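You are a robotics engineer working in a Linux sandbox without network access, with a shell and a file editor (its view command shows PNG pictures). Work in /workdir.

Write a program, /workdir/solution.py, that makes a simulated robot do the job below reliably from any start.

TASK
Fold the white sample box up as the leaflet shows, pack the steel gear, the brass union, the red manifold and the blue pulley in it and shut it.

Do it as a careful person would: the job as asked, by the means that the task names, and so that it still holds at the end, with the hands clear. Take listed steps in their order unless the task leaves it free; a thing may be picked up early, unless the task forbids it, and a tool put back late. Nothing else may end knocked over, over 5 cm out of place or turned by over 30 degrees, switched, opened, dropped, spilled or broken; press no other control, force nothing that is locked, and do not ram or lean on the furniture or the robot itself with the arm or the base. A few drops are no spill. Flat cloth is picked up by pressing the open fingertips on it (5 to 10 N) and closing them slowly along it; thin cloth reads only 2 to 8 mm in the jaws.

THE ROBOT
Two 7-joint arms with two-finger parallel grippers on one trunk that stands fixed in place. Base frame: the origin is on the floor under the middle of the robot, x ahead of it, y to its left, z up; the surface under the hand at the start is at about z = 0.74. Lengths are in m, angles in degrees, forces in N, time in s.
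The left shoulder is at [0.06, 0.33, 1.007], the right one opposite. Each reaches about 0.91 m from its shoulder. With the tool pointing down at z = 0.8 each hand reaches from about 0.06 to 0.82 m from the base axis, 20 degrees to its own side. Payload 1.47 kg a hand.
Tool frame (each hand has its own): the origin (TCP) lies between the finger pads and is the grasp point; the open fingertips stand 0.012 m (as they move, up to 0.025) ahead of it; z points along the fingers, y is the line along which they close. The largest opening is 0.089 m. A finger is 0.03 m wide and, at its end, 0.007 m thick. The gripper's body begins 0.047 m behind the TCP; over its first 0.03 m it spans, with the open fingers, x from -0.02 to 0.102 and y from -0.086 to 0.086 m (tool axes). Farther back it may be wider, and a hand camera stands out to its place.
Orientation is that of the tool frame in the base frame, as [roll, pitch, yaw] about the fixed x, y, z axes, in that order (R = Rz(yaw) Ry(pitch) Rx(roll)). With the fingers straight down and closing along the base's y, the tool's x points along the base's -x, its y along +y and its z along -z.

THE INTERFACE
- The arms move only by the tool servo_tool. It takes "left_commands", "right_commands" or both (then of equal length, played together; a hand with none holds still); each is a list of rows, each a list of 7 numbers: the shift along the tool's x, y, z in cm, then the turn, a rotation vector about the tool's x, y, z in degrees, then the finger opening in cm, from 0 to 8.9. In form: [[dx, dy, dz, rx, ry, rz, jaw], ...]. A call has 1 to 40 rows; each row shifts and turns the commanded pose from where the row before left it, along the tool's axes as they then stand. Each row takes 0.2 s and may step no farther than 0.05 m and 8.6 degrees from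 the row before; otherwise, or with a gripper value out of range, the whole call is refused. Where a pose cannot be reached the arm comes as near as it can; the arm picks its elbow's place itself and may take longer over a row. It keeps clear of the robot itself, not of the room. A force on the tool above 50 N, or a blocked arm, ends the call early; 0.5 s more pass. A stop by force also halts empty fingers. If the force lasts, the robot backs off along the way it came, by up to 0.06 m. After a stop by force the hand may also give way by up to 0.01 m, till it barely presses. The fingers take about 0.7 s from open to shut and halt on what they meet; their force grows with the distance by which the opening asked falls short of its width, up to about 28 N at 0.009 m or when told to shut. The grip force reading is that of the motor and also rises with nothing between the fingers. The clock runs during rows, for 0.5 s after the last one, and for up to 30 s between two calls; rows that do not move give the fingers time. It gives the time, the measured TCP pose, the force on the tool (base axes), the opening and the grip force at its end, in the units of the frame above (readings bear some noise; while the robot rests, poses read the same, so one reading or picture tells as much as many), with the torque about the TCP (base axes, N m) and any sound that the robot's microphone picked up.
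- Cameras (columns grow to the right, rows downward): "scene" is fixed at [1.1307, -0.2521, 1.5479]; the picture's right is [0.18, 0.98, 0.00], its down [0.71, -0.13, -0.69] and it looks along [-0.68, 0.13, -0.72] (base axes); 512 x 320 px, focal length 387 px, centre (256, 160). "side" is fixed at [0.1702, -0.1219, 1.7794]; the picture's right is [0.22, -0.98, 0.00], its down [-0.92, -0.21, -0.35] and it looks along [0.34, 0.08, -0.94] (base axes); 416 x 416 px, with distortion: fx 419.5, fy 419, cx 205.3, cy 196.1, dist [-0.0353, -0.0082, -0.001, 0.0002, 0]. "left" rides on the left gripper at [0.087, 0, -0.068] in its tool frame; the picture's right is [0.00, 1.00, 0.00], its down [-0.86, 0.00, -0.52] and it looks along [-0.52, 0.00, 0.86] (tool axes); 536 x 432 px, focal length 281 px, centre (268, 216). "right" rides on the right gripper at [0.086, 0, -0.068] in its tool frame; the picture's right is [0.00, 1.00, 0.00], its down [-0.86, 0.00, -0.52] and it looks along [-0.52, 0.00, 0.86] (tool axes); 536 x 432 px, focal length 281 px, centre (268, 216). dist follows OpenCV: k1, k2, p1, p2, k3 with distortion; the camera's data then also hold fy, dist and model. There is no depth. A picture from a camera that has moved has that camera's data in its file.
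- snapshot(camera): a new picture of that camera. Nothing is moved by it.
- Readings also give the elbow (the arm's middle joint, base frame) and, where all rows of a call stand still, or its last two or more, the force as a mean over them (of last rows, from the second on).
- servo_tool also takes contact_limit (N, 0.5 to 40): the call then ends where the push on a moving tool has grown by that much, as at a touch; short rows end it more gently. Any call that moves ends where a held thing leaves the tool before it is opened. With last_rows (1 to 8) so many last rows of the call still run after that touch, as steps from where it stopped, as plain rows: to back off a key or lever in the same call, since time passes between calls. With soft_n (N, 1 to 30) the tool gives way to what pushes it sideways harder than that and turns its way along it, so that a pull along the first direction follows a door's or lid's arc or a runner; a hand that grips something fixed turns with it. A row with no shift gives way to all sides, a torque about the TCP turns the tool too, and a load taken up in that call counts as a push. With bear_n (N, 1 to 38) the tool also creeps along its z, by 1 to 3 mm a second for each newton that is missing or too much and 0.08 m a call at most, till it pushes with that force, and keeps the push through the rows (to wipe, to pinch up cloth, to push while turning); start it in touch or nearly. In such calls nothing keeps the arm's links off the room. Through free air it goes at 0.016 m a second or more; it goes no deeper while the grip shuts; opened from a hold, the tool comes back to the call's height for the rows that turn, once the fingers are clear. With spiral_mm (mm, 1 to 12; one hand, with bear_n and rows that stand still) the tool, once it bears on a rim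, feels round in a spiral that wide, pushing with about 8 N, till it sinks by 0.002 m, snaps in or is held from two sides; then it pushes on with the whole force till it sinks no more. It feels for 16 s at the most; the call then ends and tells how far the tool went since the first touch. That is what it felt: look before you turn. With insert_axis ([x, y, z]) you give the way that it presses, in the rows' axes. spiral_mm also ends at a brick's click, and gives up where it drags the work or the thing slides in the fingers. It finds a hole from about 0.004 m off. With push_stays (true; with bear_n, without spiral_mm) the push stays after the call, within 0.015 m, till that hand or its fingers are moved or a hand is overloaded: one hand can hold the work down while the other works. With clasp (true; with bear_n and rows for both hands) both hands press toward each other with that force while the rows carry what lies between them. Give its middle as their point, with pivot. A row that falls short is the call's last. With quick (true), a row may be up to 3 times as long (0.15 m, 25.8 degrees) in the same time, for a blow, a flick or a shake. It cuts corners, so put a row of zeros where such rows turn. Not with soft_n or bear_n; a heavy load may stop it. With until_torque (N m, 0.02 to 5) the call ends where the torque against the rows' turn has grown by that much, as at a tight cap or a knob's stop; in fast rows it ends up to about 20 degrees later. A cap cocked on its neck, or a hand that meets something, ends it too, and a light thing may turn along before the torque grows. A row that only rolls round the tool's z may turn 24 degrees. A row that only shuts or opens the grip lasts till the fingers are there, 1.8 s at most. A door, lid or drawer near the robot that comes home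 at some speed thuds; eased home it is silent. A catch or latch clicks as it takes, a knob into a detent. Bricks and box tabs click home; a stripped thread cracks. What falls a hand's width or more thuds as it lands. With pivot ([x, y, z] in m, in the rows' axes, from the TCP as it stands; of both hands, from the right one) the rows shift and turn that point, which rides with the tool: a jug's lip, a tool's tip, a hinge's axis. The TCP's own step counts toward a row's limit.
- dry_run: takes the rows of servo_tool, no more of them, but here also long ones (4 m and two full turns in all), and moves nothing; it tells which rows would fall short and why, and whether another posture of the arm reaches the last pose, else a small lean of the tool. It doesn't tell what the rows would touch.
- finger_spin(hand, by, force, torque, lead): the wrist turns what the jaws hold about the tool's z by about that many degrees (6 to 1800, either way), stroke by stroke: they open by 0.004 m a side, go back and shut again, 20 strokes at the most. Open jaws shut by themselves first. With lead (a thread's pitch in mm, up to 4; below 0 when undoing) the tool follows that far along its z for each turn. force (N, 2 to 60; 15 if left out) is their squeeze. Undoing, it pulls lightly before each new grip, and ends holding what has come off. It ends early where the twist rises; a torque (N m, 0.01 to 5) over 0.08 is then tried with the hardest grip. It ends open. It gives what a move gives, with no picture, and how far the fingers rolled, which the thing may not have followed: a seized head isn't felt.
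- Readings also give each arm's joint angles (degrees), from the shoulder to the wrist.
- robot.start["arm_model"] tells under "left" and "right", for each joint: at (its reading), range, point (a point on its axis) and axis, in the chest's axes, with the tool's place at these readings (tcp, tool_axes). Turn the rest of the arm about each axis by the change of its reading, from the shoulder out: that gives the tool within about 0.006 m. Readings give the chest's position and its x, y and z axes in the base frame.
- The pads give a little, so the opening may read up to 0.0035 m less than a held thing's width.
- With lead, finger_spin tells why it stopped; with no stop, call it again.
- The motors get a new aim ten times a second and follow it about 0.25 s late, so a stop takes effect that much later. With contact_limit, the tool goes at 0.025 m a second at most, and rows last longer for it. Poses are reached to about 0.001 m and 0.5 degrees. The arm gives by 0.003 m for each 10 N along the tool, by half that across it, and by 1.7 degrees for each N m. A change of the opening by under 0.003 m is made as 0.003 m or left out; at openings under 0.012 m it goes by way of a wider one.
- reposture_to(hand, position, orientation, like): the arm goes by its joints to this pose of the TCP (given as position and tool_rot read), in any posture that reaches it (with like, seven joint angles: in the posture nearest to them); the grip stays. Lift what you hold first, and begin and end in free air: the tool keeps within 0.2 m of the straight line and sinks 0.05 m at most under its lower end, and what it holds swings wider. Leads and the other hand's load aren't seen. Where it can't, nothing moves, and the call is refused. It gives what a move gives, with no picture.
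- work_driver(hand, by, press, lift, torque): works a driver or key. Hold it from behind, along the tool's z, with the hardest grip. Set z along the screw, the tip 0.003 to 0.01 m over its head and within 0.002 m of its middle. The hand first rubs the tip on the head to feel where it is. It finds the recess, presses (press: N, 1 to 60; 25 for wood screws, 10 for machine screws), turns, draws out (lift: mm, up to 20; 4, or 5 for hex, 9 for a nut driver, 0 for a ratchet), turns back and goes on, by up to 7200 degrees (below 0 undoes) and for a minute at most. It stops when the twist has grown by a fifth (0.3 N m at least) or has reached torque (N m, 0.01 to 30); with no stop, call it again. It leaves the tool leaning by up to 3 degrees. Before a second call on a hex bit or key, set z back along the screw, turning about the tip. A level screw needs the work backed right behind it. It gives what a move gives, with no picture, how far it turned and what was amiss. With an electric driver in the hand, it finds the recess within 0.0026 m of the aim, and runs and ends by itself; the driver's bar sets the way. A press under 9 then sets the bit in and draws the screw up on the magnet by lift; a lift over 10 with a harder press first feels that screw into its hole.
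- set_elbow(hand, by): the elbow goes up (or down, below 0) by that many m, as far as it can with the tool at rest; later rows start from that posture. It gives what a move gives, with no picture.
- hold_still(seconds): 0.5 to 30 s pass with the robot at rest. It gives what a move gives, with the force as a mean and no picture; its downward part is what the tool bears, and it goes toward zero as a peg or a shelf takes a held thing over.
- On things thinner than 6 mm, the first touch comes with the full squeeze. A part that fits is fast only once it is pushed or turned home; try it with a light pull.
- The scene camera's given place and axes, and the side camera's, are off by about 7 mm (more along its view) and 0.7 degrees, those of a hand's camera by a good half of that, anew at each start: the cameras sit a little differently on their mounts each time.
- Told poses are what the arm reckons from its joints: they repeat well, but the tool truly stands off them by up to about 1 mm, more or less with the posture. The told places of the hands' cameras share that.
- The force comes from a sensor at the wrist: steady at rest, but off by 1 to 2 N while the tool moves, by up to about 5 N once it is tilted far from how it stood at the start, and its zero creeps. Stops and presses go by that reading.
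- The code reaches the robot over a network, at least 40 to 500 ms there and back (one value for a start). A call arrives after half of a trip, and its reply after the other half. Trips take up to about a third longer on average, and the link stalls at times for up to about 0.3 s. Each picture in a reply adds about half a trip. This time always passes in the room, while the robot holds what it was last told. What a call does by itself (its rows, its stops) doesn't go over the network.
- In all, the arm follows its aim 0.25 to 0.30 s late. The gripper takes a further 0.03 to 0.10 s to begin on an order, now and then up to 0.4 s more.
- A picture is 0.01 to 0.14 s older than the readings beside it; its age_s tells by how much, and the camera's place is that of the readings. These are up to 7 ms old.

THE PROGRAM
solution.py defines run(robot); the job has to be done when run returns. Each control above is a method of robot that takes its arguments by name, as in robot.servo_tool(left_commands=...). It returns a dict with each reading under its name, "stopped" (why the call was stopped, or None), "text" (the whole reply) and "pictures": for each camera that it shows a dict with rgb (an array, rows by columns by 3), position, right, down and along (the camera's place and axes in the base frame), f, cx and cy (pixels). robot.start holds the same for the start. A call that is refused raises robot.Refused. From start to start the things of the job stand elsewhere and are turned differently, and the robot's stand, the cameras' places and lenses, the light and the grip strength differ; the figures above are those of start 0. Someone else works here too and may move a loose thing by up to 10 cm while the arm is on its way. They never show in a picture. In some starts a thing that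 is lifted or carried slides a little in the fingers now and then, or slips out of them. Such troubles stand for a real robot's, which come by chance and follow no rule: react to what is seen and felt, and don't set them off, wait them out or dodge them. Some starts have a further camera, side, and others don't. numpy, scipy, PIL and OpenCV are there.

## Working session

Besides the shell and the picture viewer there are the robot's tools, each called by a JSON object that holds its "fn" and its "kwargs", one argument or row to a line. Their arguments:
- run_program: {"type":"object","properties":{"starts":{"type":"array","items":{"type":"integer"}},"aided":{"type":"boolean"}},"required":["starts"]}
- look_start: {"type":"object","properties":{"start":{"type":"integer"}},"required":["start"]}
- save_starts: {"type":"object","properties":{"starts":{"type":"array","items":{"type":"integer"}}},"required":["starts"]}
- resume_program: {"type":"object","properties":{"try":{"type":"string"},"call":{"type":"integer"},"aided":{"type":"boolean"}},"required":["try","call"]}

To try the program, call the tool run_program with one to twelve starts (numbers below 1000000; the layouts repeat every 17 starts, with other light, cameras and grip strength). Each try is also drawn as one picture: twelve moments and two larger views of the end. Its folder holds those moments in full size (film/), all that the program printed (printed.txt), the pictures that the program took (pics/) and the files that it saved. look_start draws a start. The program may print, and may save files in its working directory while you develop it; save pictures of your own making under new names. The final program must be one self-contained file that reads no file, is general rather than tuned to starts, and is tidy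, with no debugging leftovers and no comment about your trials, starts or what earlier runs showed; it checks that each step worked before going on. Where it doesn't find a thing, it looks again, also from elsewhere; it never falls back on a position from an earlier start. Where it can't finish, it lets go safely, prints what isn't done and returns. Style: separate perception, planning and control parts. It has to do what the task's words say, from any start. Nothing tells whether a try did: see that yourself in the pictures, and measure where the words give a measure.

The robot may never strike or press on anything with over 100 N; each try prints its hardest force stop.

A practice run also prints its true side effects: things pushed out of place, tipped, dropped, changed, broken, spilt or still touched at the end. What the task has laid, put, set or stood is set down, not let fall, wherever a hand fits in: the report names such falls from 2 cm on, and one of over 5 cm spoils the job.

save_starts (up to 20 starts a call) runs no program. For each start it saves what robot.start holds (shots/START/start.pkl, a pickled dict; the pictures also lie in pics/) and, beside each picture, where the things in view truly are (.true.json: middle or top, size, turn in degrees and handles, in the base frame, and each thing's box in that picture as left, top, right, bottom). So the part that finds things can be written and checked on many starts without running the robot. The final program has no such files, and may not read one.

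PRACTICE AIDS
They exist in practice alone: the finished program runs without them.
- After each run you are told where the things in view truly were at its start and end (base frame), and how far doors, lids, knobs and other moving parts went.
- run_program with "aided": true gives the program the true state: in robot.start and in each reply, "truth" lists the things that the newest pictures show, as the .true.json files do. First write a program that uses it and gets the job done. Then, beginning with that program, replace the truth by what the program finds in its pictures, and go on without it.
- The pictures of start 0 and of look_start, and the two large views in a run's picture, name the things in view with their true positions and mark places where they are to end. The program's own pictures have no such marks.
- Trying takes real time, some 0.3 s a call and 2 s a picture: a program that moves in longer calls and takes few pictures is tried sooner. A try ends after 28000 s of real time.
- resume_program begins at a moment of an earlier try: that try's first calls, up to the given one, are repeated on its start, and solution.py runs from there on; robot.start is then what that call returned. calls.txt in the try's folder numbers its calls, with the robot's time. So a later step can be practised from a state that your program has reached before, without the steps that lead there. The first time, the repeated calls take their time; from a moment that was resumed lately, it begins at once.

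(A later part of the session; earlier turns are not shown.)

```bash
    @staticmethod
    def on_inner_wall(wall, roll, radius):
        """A point on the inner wall's outer face, the front wall at `wall` and the two bent by `roll`."""
        along, inward = up_from(-Y, wall + roll)
        return PANELS['front wall'].hinge + 0.0545 * up_from(-Y, wall)[0] + radius * along - CARD / 2 * inward

    def lift_front(self, depth):
        """Raises the flat front wall and inner wall to about half way."""
        self.pry('inner wall', vec(0, -0.151, 0), 0.052, 14, depth)
        self.go('right', [vec(0, -0.213, 0.06), vec(0, -0.213, 0.0035)], pad(0, -Y, 20, 0.05))
        poses = []
        for wall in (0, 8, 18, 30, 45, 60, 72):
            stance = pad(0, -Y, 20 - max(wall - 40, 0) / 2, 0.05)
            poses.append(self.frame.pose(self.on_inner_wall(wall, 26, 0.052) + 0.014 * stance.R[:, 2], stance))
        self.arms.move({'right': poses}, step=0.006, rest=1)
        edge = self.on_inner_wall(45, 20, 0.052)
        self.go('right', [edge + 0.012 * stance.R[:, 2], edge + vec(0, -0.005, 0.025)], stance)

    def roll_front(self, wall, roll):
        """Pushes the front wall upright and its inner wall over till that lies level."""
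        stance = Stance(tool(0), 0.0, (0, -0.006, 0))
        if roll < 50:
            self.go('right', [vec(0, -0.199, 0.11), vec(0, -0.199, 0.045)], stance)
            self.go('right', [self.on_inner_wall(a, 30, 0.052) + vec(0, -0.007, -0.021) for a in (40, 55)], stance,
                    step=0.01)
            path = [(75, 35), (90, 35), (92, 45), (92, 60), (92, 75), (92, 90)]
        else:
            start = self.on_inner_wall(wall, roll, 0.032) - 0.012 * up_from(-Y, wall + roll)[1]
            self.go('right', [vec(0, start[1], 0.11), start], stance)
            path = np.linspace((wall, roll), (92, 90), 6)
        self.go('right', [self.on_inner_wall(*angles, 0.032) for angles in path], stance, step=0.006, rest=1)

    def tuck_front(self):
        """Takes the front wall between the jaws and folds the inner wall down against it."""
        def astride(angle, radius, behind):
            tip = vec(0, -0.0898, 0.0526) + radius * up_from(Y, -angle)[0] + CARD / 2 * up_from(Y, -angle)[1]
            jaw = tip[1] - behind
            return self.frame.pose(tip, Stance(tool(0), jaw, (0, -jaw / 2, 0)))

        self.arms.move({'right': [astride(-12, 0.032, -0.108)]}, step=0.003, rest=2)
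        for angle, radius in ((5, 0.036), (20, 0.036), (35, 0.04), (45, 0.045), (57, 0.045), (68, 0.045)):
            self.arms.move({'right': [astride(angle, radius, -0.103 if angle < 10 else -0.0985)]}, step=0.004, rest=1)
        height = self.tip('right', Stance(tool(0)))[2]
        for jaw in (0.022, 0.017, 0.013, 0.009, 0.0):
            height += np.clip(self.force('right')[2] + 1, -2, 6) * 0.0004
            self.go('right', [vec(0, -0.098 + max(jaw, 0.009) / 2, height)], Stance(tool(0), jaw), step=0.002, rest=2)
        self.go('right', [vec(0, -0.0932, height)], Stance(tool(0), 0.04), rest=2)
        self.shift('right', Z * 0.08)

    def press_tabs(self, x):
        """Presses on the top of the front wall, which sends the tabs into their slots."""
        self.go('right', [vec(x, -0.088, 0.09), vec(x, -0.088, 0.062)], Stance(tool(0)))
        if self.arms.touch('right', 0.015):
            for force in (8, 16, 24, 30):
                self.arms.bear({'right': force * Z}, rounds=1)
        self.arms.let_go('right', 0.05)

    def lock_front(self, depth):
        crease, angles = CREASES['inner wall'], self.box.angles
        wall, roll = angles['front wall'], angles['wall top'] + angles['inner wall']
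        self.hold(crease.holder, crease.hold_at, crease.hold_stance, 34, -5 * Y)
        if wall + roll < 15:
            self.lift_front(depth)
        if roll < 150:
            self.roll_front(wall, roll)
            self.tuck_front()
        clicks = self.arms.clicks
        for x in (0, 0.05, -0.05):
            self.press_tabs(x)
            if self.arms.clicks >= clicks + 2:
                break
        self.arms.let_go(crease.holder, self.HOVER)
        self.part_hands()

    # ----- The lid -----

    ON_FRONT_WALL = (vec(0, -0.093, 0.048), Stance(tool(-90, -90, 15)))
    LID_PUSHER = Stance(tool(90, 90, 25), 0.0, (-0.015, 0, 0))

    @staticmethod
    def on_lid(wall, lid, radius):
        """A point in the lid's plane, the back wall at `wall` and the lid bent on by `lid`."""
        back = PANELS['back wall']
        return back.hinge + back.length * up_from(Y, wall)[0] + radius * up_from(Y, wall + lid)[0]

    def on_flap(self, wall, lid, flap, jaw, radius=0.021):
        """The point and stance of jaws round the flap."""
        tip = self.on_lid(wall, lid, 0.185) + radius * up_from(Y, wall + lid + flap)[0]
        return tip, Stance(tool(0, -90, wall + lid + flap - 90), jaw)

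    def lift_lid(self, top):
        """Lifts the lid by its flap and lets it back, so that the back wall stays a little up."""
        wall, lid = self.box.angles['back wall'], self.box.angles['lid']
        flap = self.box.angles['flap'] + 6

        def way(walls, jaw, radius=0.021):
            return [self.frame.pose(*self.on_flap(angle, lid, flap, jaw, radius)) for angle in walls]

        self.hold('right', *self.ON_FRONT_WALL, 15)
        self.arms.move({'left': way([wall], 0.03, 0.08) + way([wall], 0.03)})
        self.arms.move({'left': way([wall], 0.0)}, rest=3)
        if self.arms.pose('left').jaw > CARD / 3:
            self.arms.move({'left': way(np.linspace(wall, top, 8), 0.0)}, step=0.012, rest=1)
            wall = 0.38 * top
            self.arms.move({'left': way(np.linspace(top, wall, 5), 0.0)}, step=0.012, rest=1)
        self.arms.move({'left': way([wall], 0.04) + way([wall], 0.04, 0.09)})
        self.arms.let_go('right', 0.05)

    def push_lid(self, path, step=0.015):
        """Pushes the lid from outside through these (back wall, lid, radius) settings."""
        points = []
        for wall, lid, radius in path:
            point = self.on_lid(wall, lid, radius) - CARD / 2 * up_from(Y, wall + lid)[1]
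            points.append(point + 0.025 * self.LID_PUSHER.R[:, 2] * (wall + lid < 60))
        self.go('left', points, self.LID_PUSHER, step=step, rest=1)

    def swing_lid_up(self):
        """Raises the back wall from under the lid, the right hand holding the box."""
        self.hold('right', *self.ON_FRONT_WALL, 15)
        self.go('left', [vec(0, 0.39, 0.12), vec(0, 0.365, 0.02)], self.LID_PUSHER)
        self.push_lid([(10, 0, 0.183), (15, 4, 0.183), (20, 8, 0.183), (28, 12, 0.183), (36, 14, 0.183),
                       (44, 15, 0.18), (54, 15, 0.16), (64, 15, 0.15), (74, 15, 0.14), (84, 15, 0.135),
                       (90, 20, 0.13), (90, 32, 0.13)])
        self.arms.let_go('right', 0.02)

    def shut_lid(self):
        """Brings the lid down, steers its flap behind the front wall and presses it home."""
        tucker = Stance(tool(-90, -90, 15), 0.0, (-0.015, 0, 0))
        self.go('right', [vec(0, -0.14, 0.087)], tucker)
        self.push_lid([(90, lid, 0.13) for lid in (40, 48, 56, 62, 66)], step=0.01)
        points = []
        for flap in range(50, 101, 10):
            along, inward = up_from(Y, 158 + flap)
            points.append(self.on_lid(90, 68, 0.183) + 0.044 * along - CARD / 2 * inward + 0.012 * tucker.R[:, 2])
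        self.go('right', points + [vec(0, -0.0835, 0.066)], tucker, step=0.005, rest=1)
        self.push_lid([(90, lid, 0.13) for lid in (70, 73, 76, 79)], step=0.004)
        self.go('right', [vec(0, -0.14, 0.08)], tucker)
        for lid in (82, 84, 86, 87, 88, 89, 90, 91):
            self.push_lid([(90, lid, 0.13)], step=0.004)
            if self.force('left')[2] > 10:
                break
        self.shift('left', Z * 0.015, rest=1)
        self.shift('left', vec(0, 0.05, 0.1))
E
cat > src/4_job.py <<'E'


# =============================================================================
# The job
# =============================================================================

def angles_between(name, low, high):
    return [{name: angle} for angle in np.arange(low, high + 1, 3.0)]


class Eyes:
    """Takes the hand cameras to where they see, and keeps what they have seen."""

    def __init__(self, robot, arms):
        self.robot, self.arms = robot, arms
        self.lenses = {hand: Lens() for hand in HANDS}
        self.box, self.table, self.parts = None, None, {}

    def view(self, hand):
        picture = self.robot.snapshot(camera=hand)['pictures'][hand]
        return View(picture, self.lenses[hand], self.arms.pose(hand).jaw)

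    def views_from(self, frame, **cameras):
        """Pictures with the cameras at these (x, y, height, heading) of the frame, the fingers down."""
        goals = {}
        for hand, (*point, heading) in cameras.items():
            R = frame.R @ tool(heading)
            goal = Pose(frame.point(point) - R @ CAMERA_ON_TOOL, R, 0.0)
            aim = self.arms.aim[hand]
            goals[hand] = [aim._replace(p=vec(*goal.p[:2], max(goal.p[2], aim.p[2])), jaw=0.0), goal]
        self.arms.travel(goals, rest=3)
        self.arms.take_measured(*cameras)
        return [self.view(hand) for hand in cameras]

    def survey(self):
        """Finds the blank, the table and the parts, and how the cameras sit on the hands."""
        ground = Frame(0.52, 0, 0)
        views = self.views_from(ground, left=(0, 0.44, 0.39, 90), right=(0, -0.1, 0.39, 90))
        views += self.views_from(ground, right=(0, 0.08, 0.39, 90))
        views += self.views_from(ground, right=(0, -0.24, 0.39, -90))
        views += self.views_from(ground, left=(0, 0.14, 0.39, -90))
        box = search_box(views, Box(ground.moved(dy=0.05)), 0.22, 66, 0.01)
        box = fit_box(views, box, {}, list(self.lenses.values()))
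        if agreement(views, box) < 0.7:
            raise Trouble('the flat box is not to be seen')
        self.box, self.table = box, Table(views, box)
        self.arms.bounds = {hand: abs(end) + 0.005 for hand, end in self.table.ends.items()}
        self.note_parts(views)

    def note_parts(self, views):
        """Updates the parts that the views show, and returns their names."""
        seen = set()
        for name in KINDS:
            found = [part for view in views if (part := find_part(view, name, self.box, self.table))]
            if found:
                self.parts[name] = max(found, key=lambda part: part.fit)
                seen.add(name)
        return seen

    def look_at_box(self, expected=None, unsure=(), across=0.0):
        """Measures the box anew. It should have the `expected` angles; `across` shifts the cameras sideways."""
        box = self.box.folded(expected or {})
        for height, aside in ((0.31, across), (0.39, -across + 0.03)):
            views = self.views_from(box.frame, left=(aside, 0.41, height, 90), right=(aside, -0.23, height, -90))
            found = track_box(views, box, unsure)
            if found:
                self.box = found
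                return
        raise Trouble('the box is not to be made out')

    def box_is_still_there(self):
        return agreement([self.view(hand) for hand in HANDS], self.box) > 0.4

    def look_for_part(self, name):
        """Looks over the table from several places till the part is seen."""
        ground, end = Frame(0, 0, 0), self.table.ends['right']
        x, y, _ = self.box.frame.origin
        for camera in ((x, -0.12, 0.39, 90), (x + 0.14, -0.06, 0.39, 90), (x - 0.08, end + 0.2, 0.39, -90),
                       (x + 0.2, end + 0.25, 0.39, 0), (x, y - 0.1, 0.31, -90)):
            if name in self.note_parts(self.views_from(ground, right=camera)):
                return
        raise Trouble(f'the {name} is not to be seen')


class Job:
    """The steps in their order. Each is checked, and tried again where it has not worked."""

    TRIES = 4

    def __init__(self, robot):
        self.robot = robot
        self.arms = Arms(robot)
        self.eyes = Eyes(robot, self.arms)
        self.spot = None

    def angle(self, name):
        return self.eyes.box.angles[name]

    def withdraw(self):
        self.arms.withdraw(TABLE_HEIGHT + 0.13)

    def repeat(self, goal, is_done, act, check):
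        """Acts and checks till the goal is reached."""
        for attempt in range(self.TRIES):
            if is_done():
                return
            try:
                act(attempt)
            except Trouble as trouble:
                print(f'{goal}: {trouble}')
                self.withdraw()
            check()
        if not is_done():
            raise Trouble(f'{goal} did not work')

    def folder_over(self, places):
        """Brings the hands over their places, which `places` tells for a folder, and sees the box still there."""
        folder = Folder(self.arms, self.eyes.box, self.eyes.table)
        folder.hover(**places(folder))
        if not self.eyes.box_is_still_there():
            folder.part_hands()
            raise Trouble('the box has been moved')
        return folder

    # ----- Carrying parts -----

    def obstacles(self, name):
        others = [part for part in self.eyes.parts.values() if part.name != name]
        return others, obstacles(self.eyes.table, self.eyes.box, others)

    def lane(self, pose):
        """A pose on the way to or from a part at which the hand is clear of the leaflet and the wall."""
        x = min(pose.p[0], self.eyes.box.frame.origin[0], 0.5)
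        return pose._replace(p=vec(x, max(pose.p[1], self.eyes.table.ends['right'] + 0.11), pose.p[2]))

    def plan_grasp(self, name):
        return grasps_for(self.eyes.parts[name], self.obstacles(name)[1], self.eyes.table,
                          self.arms.chains['right'])[0]

    def pick_up(self, name):
        """Takes the part in the right hand and lifts it. Returns the grasp."""
        arms, eyes = self.arms, self.eyes
        for _ in range(3):
            if name not in eyes.parts:
                eyes.look_for_part(name)
            planned, grasp = eyes.parts.pop(name), None
            eyes.parts[name] = planned
            grasp = self.plan_grasp(name)
            over = raised(grasp.pose, CARRY_HEIGHT)._replace(jaw=grasp.opening)
            arms.travel({'right': [self.lane(arms.aim['right']), self.lane(over), over]}, sink=CARRY_HEIGHT, rest=3)
            arms.take_measured('right')
            if name not in eyes.note_parts([eyes.view('right')]):
                del eyes.parts[name]
                continue
            grasp = self.plan_grasp(name)
            if np.linalg.norm(grasp.pose.p[:2] - over.p[:2]) < 0.02:
                break
        else:
            raise Trouble(f'the {name} is not found under the hand')
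        ready = grasp.pose._replace(jaw=grasp.opening)
        arms.travel({'right': [raised(ready, CARRY_HEIGHT), raised(ready, 0.028)]})
        if arms.move({'right': [ready]}, contact_limit=5):
            raise Trouble(f'the fingers met something beside the {name}')
        arms.grip('right', 0.0)
        if arms.pose('right').jaw < 0.01:
            raise Trouble(f'the fingers missed the {name}')
        arms.carrying = True
        arms.shift('right', Z * CARRY_HEIGHT, step=0.02)
        return grasp

    def set_down(self, pose):
        """Carries the part over the pose and lowers it till it stands."""
        arms = self.arms
        over = raised(pose, CARRY_HEIGHT)._replace(jaw=0.0)
        arms.travel({'right': [self.lane(arms.aim['right']), self.lane(over), over]})
        arms.move({'right': [raised(over, 0.025 - CARRY_HEIGHT)]}, step=0.02, rest=1)
        width = arms.pose('right').jaw
        if width < 0.01:
            raise Slipped('the part slipped out of the fingers')
        arms.touch('right', 0.03)
        arms.carrying = False
        arms.grip('right', width + 0.01)
        arms.shift('right', Z * CARRY_HEIGHT)

    def carry(self, name, to_box):
        """Takes the part into the box, or else to a free place. Tells whether it went into the box."""
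        eyes = self.eyes
        try:
            grasp = self.pick_up(name)
            part = eyes.parts[name]
            if to_box and grasp.is_plain:
                self.set_down(packing_pose(name, grasp, eyes.box.frame))
                x, y, z = eyes.box.frame.point((*KINDS[name].place, 0))
                eyes.parts[name] = part._replace(frame=Frame(x, y, eyes.box.frame.yaw, z))
                return True
            shift = choose_parking(part, grasp, *self.obstacles(name), eyes.table, self.arms.chains['right'], self.spot)
            self.set_down(grasp.pose._replace(p=grasp.pose.p + shift))
            eyes.parts[name] = part._replace(frame=part.frame.moved(*shift[:2]))
        except Trouble as trouble:
            print(f'{name}: {trouble}')
            self.arms.carrying = False
            self.arms.grip('right', max(self.arms.aim['right'].jaw, self.arms.pose('right').jaw + 0.01))
            self.withdraw()
            eyes.parts.pop(name, None)
            eyes.look_for_part(name)
        return False

    def park_left(self):
        self.arms.travel({'left': [self.eyes.box.frame.pose((0, 0.36, 0.24), Stance(tool(90)))]})

    # ----- The steps -----

    def make_room(self):
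        """Chooses where to fold, takes parts out of the way and slides the blank there."""
        eyes = self.eyes
        eyes.survey()
        self.park_left()
        for name in KINDS:
            if name not in eyes.parts:
                eyes.look_for_part(name)
        self.spot = spot = choose_spot(eyes.table, eyes.parts.values(), self.arms.chains, TABLE_HEIGHT)
        for name in KINDS:
            self.repeat(f'taking the {name} out of the way',
                        lambda: not in_the_way(eyes.parts[name], spot) and not swept(eyes.parts[name], eyes.box, spot),
                        lambda attempt: self.carry(name, to_box=False), lambda: None)
        eyes.look_at_box()

        def is_there():
            frame = eyes.box.frame
            return np.linalg.norm(frame.origin - spot.origin) < 0.008 and abs(frame.yaw - spot.yaw) < 3

        self.repeat('sliding the blank', is_there,
                    lambda attempt: self.folder_over(lambda folder: folder.DRAG).drag(spot), eyes.look_at_box)

    def crease(self, name, least, top, seconds):
        """Folds a panel over to `top`, and farther if need be, till it rests at `least` or more."""
        panel, tried = PANELS[name], []
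        ears = [ear for ear in PANELS if PANELS[ear].parent == name and 'ear' in ear]

        def act(attempt):
            folder = self.folder_over(lambda folder: folder.crease_places(name))
            farther = len(tried) * (1.7 * (least + 4 - self.angle(name)) if self.angle(name) > 0.7 * least else 0)
            folder.crease(name, min(top + farther, 168), seconds * (1 + len(tried)), 0.001 * attempt)
            tried.append(attempt)

        def check():
            unsure = [angles_between(name, 0, 130)] + [angles_between(ear, -60, 30) for ear in ears]
            expected = {name: least + 4, **dict.fromkeys(ears, -35)} if tried else {}
            self.eyes.look_at_box(expected, unsure, -0.06 * panel.outward[0])

        self.repeat(f'folding the {name}', lambda: self.angle(name) >= least, act, check)

    def fold_sides(self):
        for which in SIDES.values():
            self.crease(f'{which} side', 88, 157, 10)

    def fold_ears(self):
        for sy, top in ((-1, 166), (1, 160)):
            ears = {sx: f'{which} {ENDS[sy]} ear' for sx, which in SIDES.items()}

            def left_out():
                return [sx for sx, ear in ears.items() if self.angle(ear) < 50]

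            def act(attempt):
                sides = left_out()
                self.folder_over(lambda folder: folder.ear_places(sides[0], sy)).sweep_ears(sides, sy, top)

            def check():
                self.eyes.look_at_box(dict.fromkeys(ears.values(), 85),
                                      [angles_between(ear, -60, 90) for ear in ears.values()])

            self.repeat(f'turning the {ENDS[sy]} ears in', lambda: not left_out(), act, check)

    def lock_front(self):
        locked = {'front wall': 90, 'wall top': 92, 'inner wall': 88}
        sprung = [{'front wall': wall, 'wall top': 0.7 * roll, 'inner wall': 0.3 * roll}
                  for wall in range(0, 81, 5) for roll in range(0, 121, 10)]

        def act(attempt):
            self.folder_over(lambda folder: folder.crease_places('inner wall')).lock_front(0.001 * attempt)

        self.repeat('locking the front wall', lambda: self.angle('front wall') > 84, act,
                    lambda: self.eyes.look_at_box(locked, [[locked] + sprung]))

    def crease_lid(self):
        """The wings must stand a little past square, to slip in. The flap is left springy, as it holds the lid."""
        for which in SIDES.values():
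            self.crease(f'{which} wing', 92, 159, 10)
        self.crease('flap', 44, 108, 0)

    def lift_lid(self):
        def act(attempt):
            angles = [self.angle(name) for name in ('back wall', 'lid', 'flap')]
            self.folder_over(lambda folder: {'right': folder.ON_FRONT_WALL, 'left': folder.on_flap(*angles, 0.03, 0.08)}
                             ).lift_lid(60 + 4 * attempt)

        def check():
            self.eyes.look_at_box({'back wall': 18}, [angles_between('back wall', 0, 45), angles_between('lid', -9, 30),
                                                      angles_between('flap', 20, 100)])

        self.repeat('lifting the lid', lambda: self.angle('back wall') + 0.8 * self.angle('lid') > 10, act, check)

    def pack(self):
        self.park_left()
        for name in KINDS:
            for _ in range(2 * self.TRIES):
                if self.carry(name, to_box=True):
                    break
            else:
                raise Trouble(f'the {name} does not get into the box')
        self.eyes.look_at_box()

    def shut(self):
        shut = {'back wall': 89, 'lid': 92, 'flap': 88}
        ajar = [{'back wall': wall, 'lid': lid, 'flap': 60} for wall in range(10, 91, 5) for lid in range(0, 86, 5)]

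        def act(attempt):
            folder = self.folder_over(lambda folder: {'right': folder.ON_FRONT_WALL,
                                                      'left': (vec(0, 0.41, 0), folder.LID_PUSHER)})
            folder.swing_lid_up()
            folder.shut_lid()

        self.repeat('shutting the lid', lambda: self.angle('back wall') + self.angle('lid') > 174, act,
                    lambda: self.eyes.look_at_box(shut, [[shut] + ajar]))

    def run(self):
        steps = [('laying the blank ready', self.make_room), ('folding the sides up', self.fold_sides),
                 ('turning the ears in', self.fold_ears), ('locking the front wall', self.lock_front),
                 ('creasing the wings and the flap', self.crease_lid), ('lifting the lid', self.lift_lid),
                 ('packing the parts', self.pack), ('shutting the lid', self.shut)]
        for index, (_, step) in enumerate(steps):
            try:
                step()
            except (Trouble, self.robot.Refused) as trouble:
                print(f'Stopped: {trouble}. Not done: {", ".join(what for what, _ in steps[index:])}.')
                self.withdraw()
                return
        print('The box is folded, packed and shut.')


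def run(robot):
    Job(robot).run()
E
cat > dev.py <<'E'


# ---------------- development harness (not part of the program) ----------------
import sys as _sys, pickle as _pickle, time as _time, traceback as _tb
_AB={'right side':'far side','left side':'near side','right lid wing':'far wing','left lid wing':'near wing','lid flap':'flap',
     'right front ear':'far front ear','left front ear':'near front ear','right back ear':'far back ear','left back ear':'near back ear'}
_short=lambda n:''.join(w[0] for w in n.split()).upper().replace('F','f',1) if n.startswith('far') else ''.join(w[0] for w in n.split()).upper()
class _Spy:
    def __init__(s,robot):
        s.r=robot; s.Refused=robot.Refused; s.start=robot.start; s.seen={}; s.fresh=set(); s.f=open('log.txt','w'); s.job=None; s.t=0; s.n=0; s.looks=[]; s.q=[]; s.take(robot.start)
    def take(s,r):
        s.fresh=set()
        for t in r.get('truth') or []:
            n=t['name'].replace('white sample box ',''); n=_AB.get(n,n); o=s.seen.get(n)
            if o and 'centre' in t and 'now' not in t and np.linalg.norm(np.subtract(o['centre'],t['centre']))>0.02 and not (s.job and s.job.arms.carrying): s.log('   MOVED',n,o['centre'],t['centre'],o.get('yaw'),t.get('yaw'))
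            s.seen[n]=t; s.fresh.add(n)
    def log(s,*a): print(*a,file=s.f); s.f.flush()
    def frame(s):
        b=s.seen.get('white sample box')
        return Frame(*b['centre'][:2],b['yaw']) if b else None
    def angles(s): return ' '.join(f"{_short(n)}{'=' if n in s.fresh else '~'}{t['now']:.0f}" for n,t in s.seen.items() if abs(t.get('now',0))>0.5)
    def __getattr__(s,name):
        def call(**k):
            r=getattr(s.r,name)(**k); s.take(r); s.n+=1
            if name=='snapshot': s.log(s.n,'snap',k['camera']); return r
            if name=='dry_run': return r
            s.t=r['time']; F=s.frame() or Frame(0,0,0); fr=_sys._getframe(1); w=[]
            while fr and len(w)<2:
                if fr.f_code.co_name not in ('move','go','shift','<lambda>','act','wrapped','push_lid'): w.append(fr.f_code.co_name)
                fr=fr.f_back
            hs=[h for h in HANDS if h+'_commands' in k or k.get('hand')==h]; txt=''
            for h in hs:
                R=Rotation.from_euler('xyz',r[h+'_tool_rot'],degrees=True).as_matrix(); tip=np.array(r[h+'_position'])+R[:,2]*tip_depth(min(max(r[h+'_width'],0),.089)); q=np.array(r[h+'_joint angles']); c=s.job.arms.chains[h]
                txt+=' |%s %s F%s w%.0f o%.0f s%.0f'%(h[0],np.round(F.local(tip)*1000,1).tolist(),np.round(np.array(r[h+'_ft_force'])@F.R,1).tolist(),r[h+'_width']*1000,1000*(s.job.arms.bounds[h]-c.outermost(q)) if h=='right' else 0,c.slack(q))
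            s.q.append((s.n,w[0],{h:(r[h+'_position'],r[h+'_tool_rot'],r[h+'_width'],r[h+'_joint angles']) for h in HANDS},k))
            ex=[l for l in r['text'].split('\n') if 'short' in l or 'heard' in l]
            s.log(s.n,'%.0f'%s.t,'<'.join(w),txt.replace(', ',' '),'|',*np.round(F.origin[:2]*1000).astype(int),F.yaw,s.angles(),'STOP '+r['stopped'][:90] if r['stopped'] else '',*ex)
            return r
        return call
def _wrap(cls,name,after):
    old=getattr(cls,name)
    def wrapped(self,*a,**k):
        try: return old(self,*a,**k)
        finally: after(self,*a,**k)
    setattr(cls,name,wrapped)
_views=[]
def run(robot):
    spy=_Spy(robot); job=spy.job=Job(spy); t0=_time.time(); views=[]
    _print=print
    def say(*a): spy.log('##',*a); _print(*a)
    globals()['print']=lambda *a,**k:_print(*a,**k) if k else say(*a)
    oldview=Eyes.view
    def view(self,hand):
        v=oldview(self,hand); views.append((spy.n,hand,self.arms.pose(hand).jaw)); return v
    Eyes.view=view
    def looked(e,*a,**k):
        if not e.box: return
        b=e.box; F=spy.frame(); d=(b.frame.origin-F.origin)[:2]*1000 if F else np.zeros(2)
        spy.log('## look %.0f %.0f %.1f err %.1f %.1f %.1f'%(*b.frame.origin[:2]*1000,b.frame.yaw,*d,b.frame.yaw-(F.yaw if F else 0)),' '.join('%s %.0f/%s%.0f'%(_short(n),v,'' if n in spy.fresh else '~',spy.seen.get(n,{}).get('now',np.nan)) for n,v in b.angles.items() if v))
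        spy.looks.append(dict(n=spy.n,views=list(views),args=a,frame=(*b.frame.origin[:2],b.frame.yaw),angles=b.angles,truth=dict(spy.seen),lens={h:(l.mount,l.table_colour) for h,l in e.lenses.items()})); views.clear()
    _wrap(Eyes,'look_at_box',looked); _wrap(Eyes,'survey',looked)
    def parts(e,*a):
        spy.log('## parts',*['%s %s %.0f fit %.2f;'%(n.split()[1],np.round((p.frame.origin-spy.seen[n]['centre'])[:2]*1000,1).tolist() if n in spy.seen else p.frame.origin.round(3),0 if KINDS[n].is_round or n not in spy.seen else (p.frame.yaw-spy.seen[n]['yaw']+90)%180-90,p.fit) for n,p in e.parts.items()])
    _wrap(Eyes,'note_parts',parts)
    oldag=agreement
    def ag(v,b):
        a=oldag(v,b); spy.log('   agreement %.2f'%a); return a
    globals()['agreement']=ag
    oldspot=choose_spot
    def spot(t,*a):
        f=oldspot(t,*a); spy.log('## spot',f.origin.round(3),f.yaw,'edge %.3f'%t.outline[:,0].min(),t.ends); return f
    globals()['choose_spot']=spot
    try: _dev(job) if '_dev' in globals() else job.run()
    except Exception: say(_tb.format_exc()[-900:])
    say('t %.0f calls %d real %.0f'%(spy.t,spy.n,_time.time()-t0),spy.angles())
    _pickle.dump(dict(looks=spy.looks,q=spy.q),open('dev.pkl','wb'))
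E
tools/build.sh dev.py; python3 -c "
import sys; sys.path.insert(0,'tmp'); import prog"
```

```text
1772 solution.py
```

```bash
cd /workdir && wc -l src/* dev.py && cat src/0_geometry.py
```

```text
  250 src/0_geometry.py
  339 src/1_perception.py
  258 src/2_planning.py
  507 src/3_control.py
  342 src/4_job.py
   76 dev.py
 1772 total
"""Folds the sample box as its leaflet shows, packs the four parts and shuts it.

The file has five parts: geometry (frames, the hand and the box's cutting
pattern), perception, planning, control, and the job that ties them together.
Lengths are in metres, angles in degrees and forces in newtons.
"""
import re
from collections import namedtuple

import cv2
import numpy as np
from scipy.spatial.transform import Rotation


class Trouble(Exception):
    """A step did not go as planned."""


# =============================================================================
# Geometry
# =============================================================================

X, Y, Z = np.eye(3)
HANDS = ('left', 'right')
OWN_SIDE = {'left': 1, 'right': -1}
TABLE_HEIGHT = 0.74
WIDEST = 0.089
CAMERA_ON_TOOL = np.array([0.087, 0.0, -0.068])

Pose = namedtuple('Pose', 'p R jaw')
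# How a hand is held: its orientation, its opening and the point that does the
# work, given in tool axes from the middle of the fingertips.
Stance = namedtuple('Stance', 'R jaw at', defaults=(0.0, (0.0, 0.0, 0.0)))


def vec(*values):
    return np.array(values, float)


def sin(angle):
    return np.sin(np.radians(angle))


def cos(angle):
    return np.cos(np.radians(angle))


def bearing(v):
    return np.degrees(np.arctan2(v[1], v[0]))


def level(angle):
    """The level unit vector with that bearing."""
    return vec(cos(angle), sin(angle), 0)


def turn(axis, angle):
    """The rotation about a unit axis."""
    return cv2.Rodrigues(np.asarray(axis, float) * np.radians(angle))[0]


def turn_between(R0, R1):
    """The rotation vector from R0 to R1, in R0's axes and in degrees."""
    return Rotation.from_matrix(R0.T @ R1).as_rotvec(degrees=True)


def tool(heading, toward=0.0, tilt=0.0):
    """Fingers down, the camera on the side `heading`, the wrist leaning `toward` by `tilt`."""
    return turn(level(toward + 90), tilt) @ turn(Z, heading) @ turn(X, 180)


def heading_and_lean(R):
    """Undoes `tool`: the heading, and the lean as a level vector toward the wrist, in degrees."""
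    toward = bearing(-R[:, 2])
    tilt = np.degrees(np.arccos(np.clip(-R[2, 2], -1, 1)))
    return bearing(turn(level(toward + 90), -tilt) @ R[:, 0]), tilt * level(toward)


def nearest(angle, to):
    """The same direction as `angle`, within half a turn of `to`."""
    return to + (angle - to + 180) % 360 - 180


def pad(heading, outward, tilt, jaw):
    """The stance in which the outer finger's pad works on a panel, leaning outward."""
    R = tool(heading, bearing(outward), tilt)
    return Stance(R, jaw, (0.0, np.sign(R[:, 1] @ outward) * jaw / 2, 0.0))


def tip_depth(jaw):
    """How far the fingertips stand ahead of the TCP at that opening."""
    return np.sqrt(0.055 ** 2 - (jaw / 2 - 0.009) ** 2) - 0.0299


def finger_blocks(jaw):
    """Blocks (lowest corner, highest corner) round both fingers, in tool axes."""
    tip, half = tip_depth(jaw), jaw / 2
    blocks = []
    for inner, outer, ahead, behind in ((0, 0.009, 0, 0.02), (0, 0.013, 0.02, 0.04),
                                        (0, 0.028, 0.04, 0.05), (-half, 0.041, 0.05, 0.075)):
        for side in (1, -1):
            low, high = sorted((side * (half + inner), side * (half + outer)))
            blocks.append((vec(-0.016, low, tip - behind), vec(0.016, high, tip - ahead)))
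    return blocks


def hand_blocks(jaw):
    """The fingers, the gripper's body, its motor, the camera and the wrist."""
    return finger_blocks(jaw) + [
        (vec(-0.022, -0.052, -0.150), vec(0.038, 0.052, -0.045)),
        (vec(-0.056, -0.025, -0.125), vec(-0.022, 0.025, -0.080)),
        (vec(0.038, -0.022, -0.100), vec(0.102, 0.022, -0.060)),
        (vec(-0.050, -0.050, -0.300), vec(0.050, 0.050, -0.150))]


def corners(low, high):
    return np.array([(x, y, z) for x in (low[0], high[0]) for y in (low[1], high[1])
                     for z in (low[2], high[2])])


class Frame:
    """A level frame on the table top."""

    def __init__(self, x, y, yaw, z=TABLE_HEIGHT):
        self.origin, self.yaw, self.R = vec(x, y, z), yaw, turn(Z, yaw)

    def moved(self, dx=0.0, dy=0.0, dyaw=0.0):
        x, y, z = self.origin
        return Frame(x + dx, y + dy, self.yaw + dyaw, z)

    def point(self, local):
        return self.origin + np.asarray(local, float) @ self.R.T

    def local(self, point):
        return (np.asarray(point, float) - self.origin) @ self.R

    def pose(self, local, stance):
        """The TCP pose that puts the stance's working point on a point of this frame."""
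        R = self.R @ stance.R
        return Pose(self.point(local) - R @ (stance.at + Z * tip_depth(stance.jaw)), R, stance.jaw)


# The cutting pattern lies in the box's frame: the origin is under the middle of
# the bottom, y runs toward the lid and x toward the side far from the robot.
CARD = 0.003
Panel = namedtuple('Panel', 'parent hinge outward length outline')
SIDES = {1: 'far', -1: 'near'}
ENDS = {1: 'back', -1: 'front'}


def cutting_pattern():
    """Every panel by name, parents first. A panel folds up about its hinge."""
    panels = {}

    def add(name, parent, outward, hinge_at, length, outline):
        hinge = outward * hinge_at + Z * CARD / 2
        panels[name] = Panel(parent, hinge, outward, length, np.array(outline, float))

    def both_ways(*half):
        return list(half) + [(-x, y) for x, y in reversed(half)]

    add('bottom', None, Y, 0.0, 0.0, both_ways((0.0915, -0.0965), (0.0915, 0.0967)))
    add('front wall', 'bottom', -Y, 0.0965, 0.0511, both_ways((0.0925, -0.0965), (0.0925, -0.1476)))
    add('wall top', 'front wall', -Y, 0.1476, 0.0067, both_ways((0.0885, -0.1476), (0.0885, -0.1543)))
    add('inner wall', 'wall top', -Y, 0.1543, 0.0487, both_ways(
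        (0.0888, -0.1543), (0.086, -0.2028), (0.067, -0.2028), (0.067, -0.2058), (0.034, -0.2058),
        (0.034, -0.2028)))
    add('back wall', 'bottom', Y, 0.0967, 0.0507, both_ways((0.091, 0.0967), (0.091, 0.1474)))
    add('lid', 'back wall', Y, 0.1474, 0.183, both_ways((0.0875, 0.1474), (0.0875, 0.3304)))
    add('flap', 'lid', Y, 0.3304, 0.044, both_ways((0.0825, 0.3304), (0.0705, 0.3743)))
    side = vec((0.0915, -0.0932), (0.1425, -0.0932), (0.1425, 0.0932), (0.0915, 0.0932))
    ear = vec((0.0945, 0.0932), (0.1405, 0.0932), (0.1405, 0.133), (0.1305, 0.1525), (0.0945, 0.1525))
    wing = vec((0.0875, 0.1545), (0.097, 0.157), (0.1128, 0.171), (0.1215, 0.185), (0.13, 0.202),
               (0.13, 0.308), (0.0875, 0.3248))
    for sx, which in SIDES.items():
        add(f'{which} side', 'bottom', sx * X, 0.0915, 0.051, side * (sx, 1))
        add(f'{which} wing', 'lid', sx * X, 0.087, 0.043, wing * (sx, 1))
        for sy, end in ENDS.items():
            add(f'{which} {end} ear', f'{which} side', sy * Y, 0.0932, 0.059, ear * (sx, sy))
    return panels


PANELS = cutting_pattern()


def along_outline(outline, spacing):
    """Points along a closed outline, and the outward normal at each, in space."""
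    following = np.roll(outline, -1, axis=0)
    sense = np.sign(np.sum(outline[:, 0] * following[:, 1] - outline[:, 1] * following[:, 0]))
    points, normals = [], []
    for a, b in zip(outline, following):
        length = np.linalg.norm(b - a)
        count = int(round(length / spacing))
        for k in range(count):
            points.append((*(a + (b - a) * (k + 0.5) / count), 0.0))
            normals.append(sense * vec(b[1] - a[1], a[0] - b[0], 0) / length)
    return np.array(points), np.array(normals)


RIMS = {name: along_outline(panel.outline, 0.006) for name, panel in PANELS.items()}


class Box:
    """Where the box lies and how far each panel is folded."""

    def __init__(self, frame, angles=None):
        self.frame = frame
        self.angles = dict(dict.fromkeys(PANELS, 0.0), **(angles or {}))

    def placed(self, frame):
        return Box(frame, self.angles)

    def folded(self, angles):
        return Box(self.frame, dict(self.angles, **angles))

    def placements(self):
        """For each panel the rotation and shift from the cutting pattern to the base frame."""
        found = {None: (self.frame.R, self.frame.origin)}
        for name, panel in PANELS.items():
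            R, shift = found[panel.parent]
            fold = turn((panel.outward[1], -panel.outward[0], 0), self.angles[name])
            found[name] = (R @ fold, shift + R @ (panel.hinge - fold @ panel.hinge))
        del found[None]
        return found

    def rim(self):
        """Points along the edges of all panels, in the base frame."""
        return np.vstack([(RIMS[name][0] + Z * CARD / 2) @ R.T + shift
                          for name, (R, shift) in self.placements().items()])


def upright(radius, *heights):
    return np.array([level(a) * radius + Z * z for a in range(0, 360, 20) for z in heights])


def lying(radius, length, sides, height):
    return np.array([(x, radius * cos(a), height + radius * sin(a))
                     for a in np.arange(sides) * 360 / sides for x in (-length / 2, length / 2)])


# Each part as it lies: length, width and height, whether it is round, the convex
# pieces that show its colour, and its place in the box.
Kind = namedtuple('Kind', 'size is_round pieces place')
KINDS = {
    'steel gear': Kind(vec(0.047, 0.047, 0.016), True, [upright(0.0225, 0.013, 0.016)], (0.036, 0.033)),
    'brass union': Kind(vec(0.052, 0.025, 0.022), False,
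                        [lying(0.0125, 0.025, 6, 0.011), lying(0.006, 0.052, 12, 0.011)], (-0.036, -0.035)),
    'red manifold': Kind(vec(0.060, 0.030, 0.018), False,
                         [corners((-0.03, -0.015, 0), (0.03, 0.015, 0.018))], (0.036, -0.035)),
    'blue pulley': Kind(vec(0.045, 0.045, 0.018), True, [upright(0.0225, 0, 0.018)], (-0.036, 0.033))}
```

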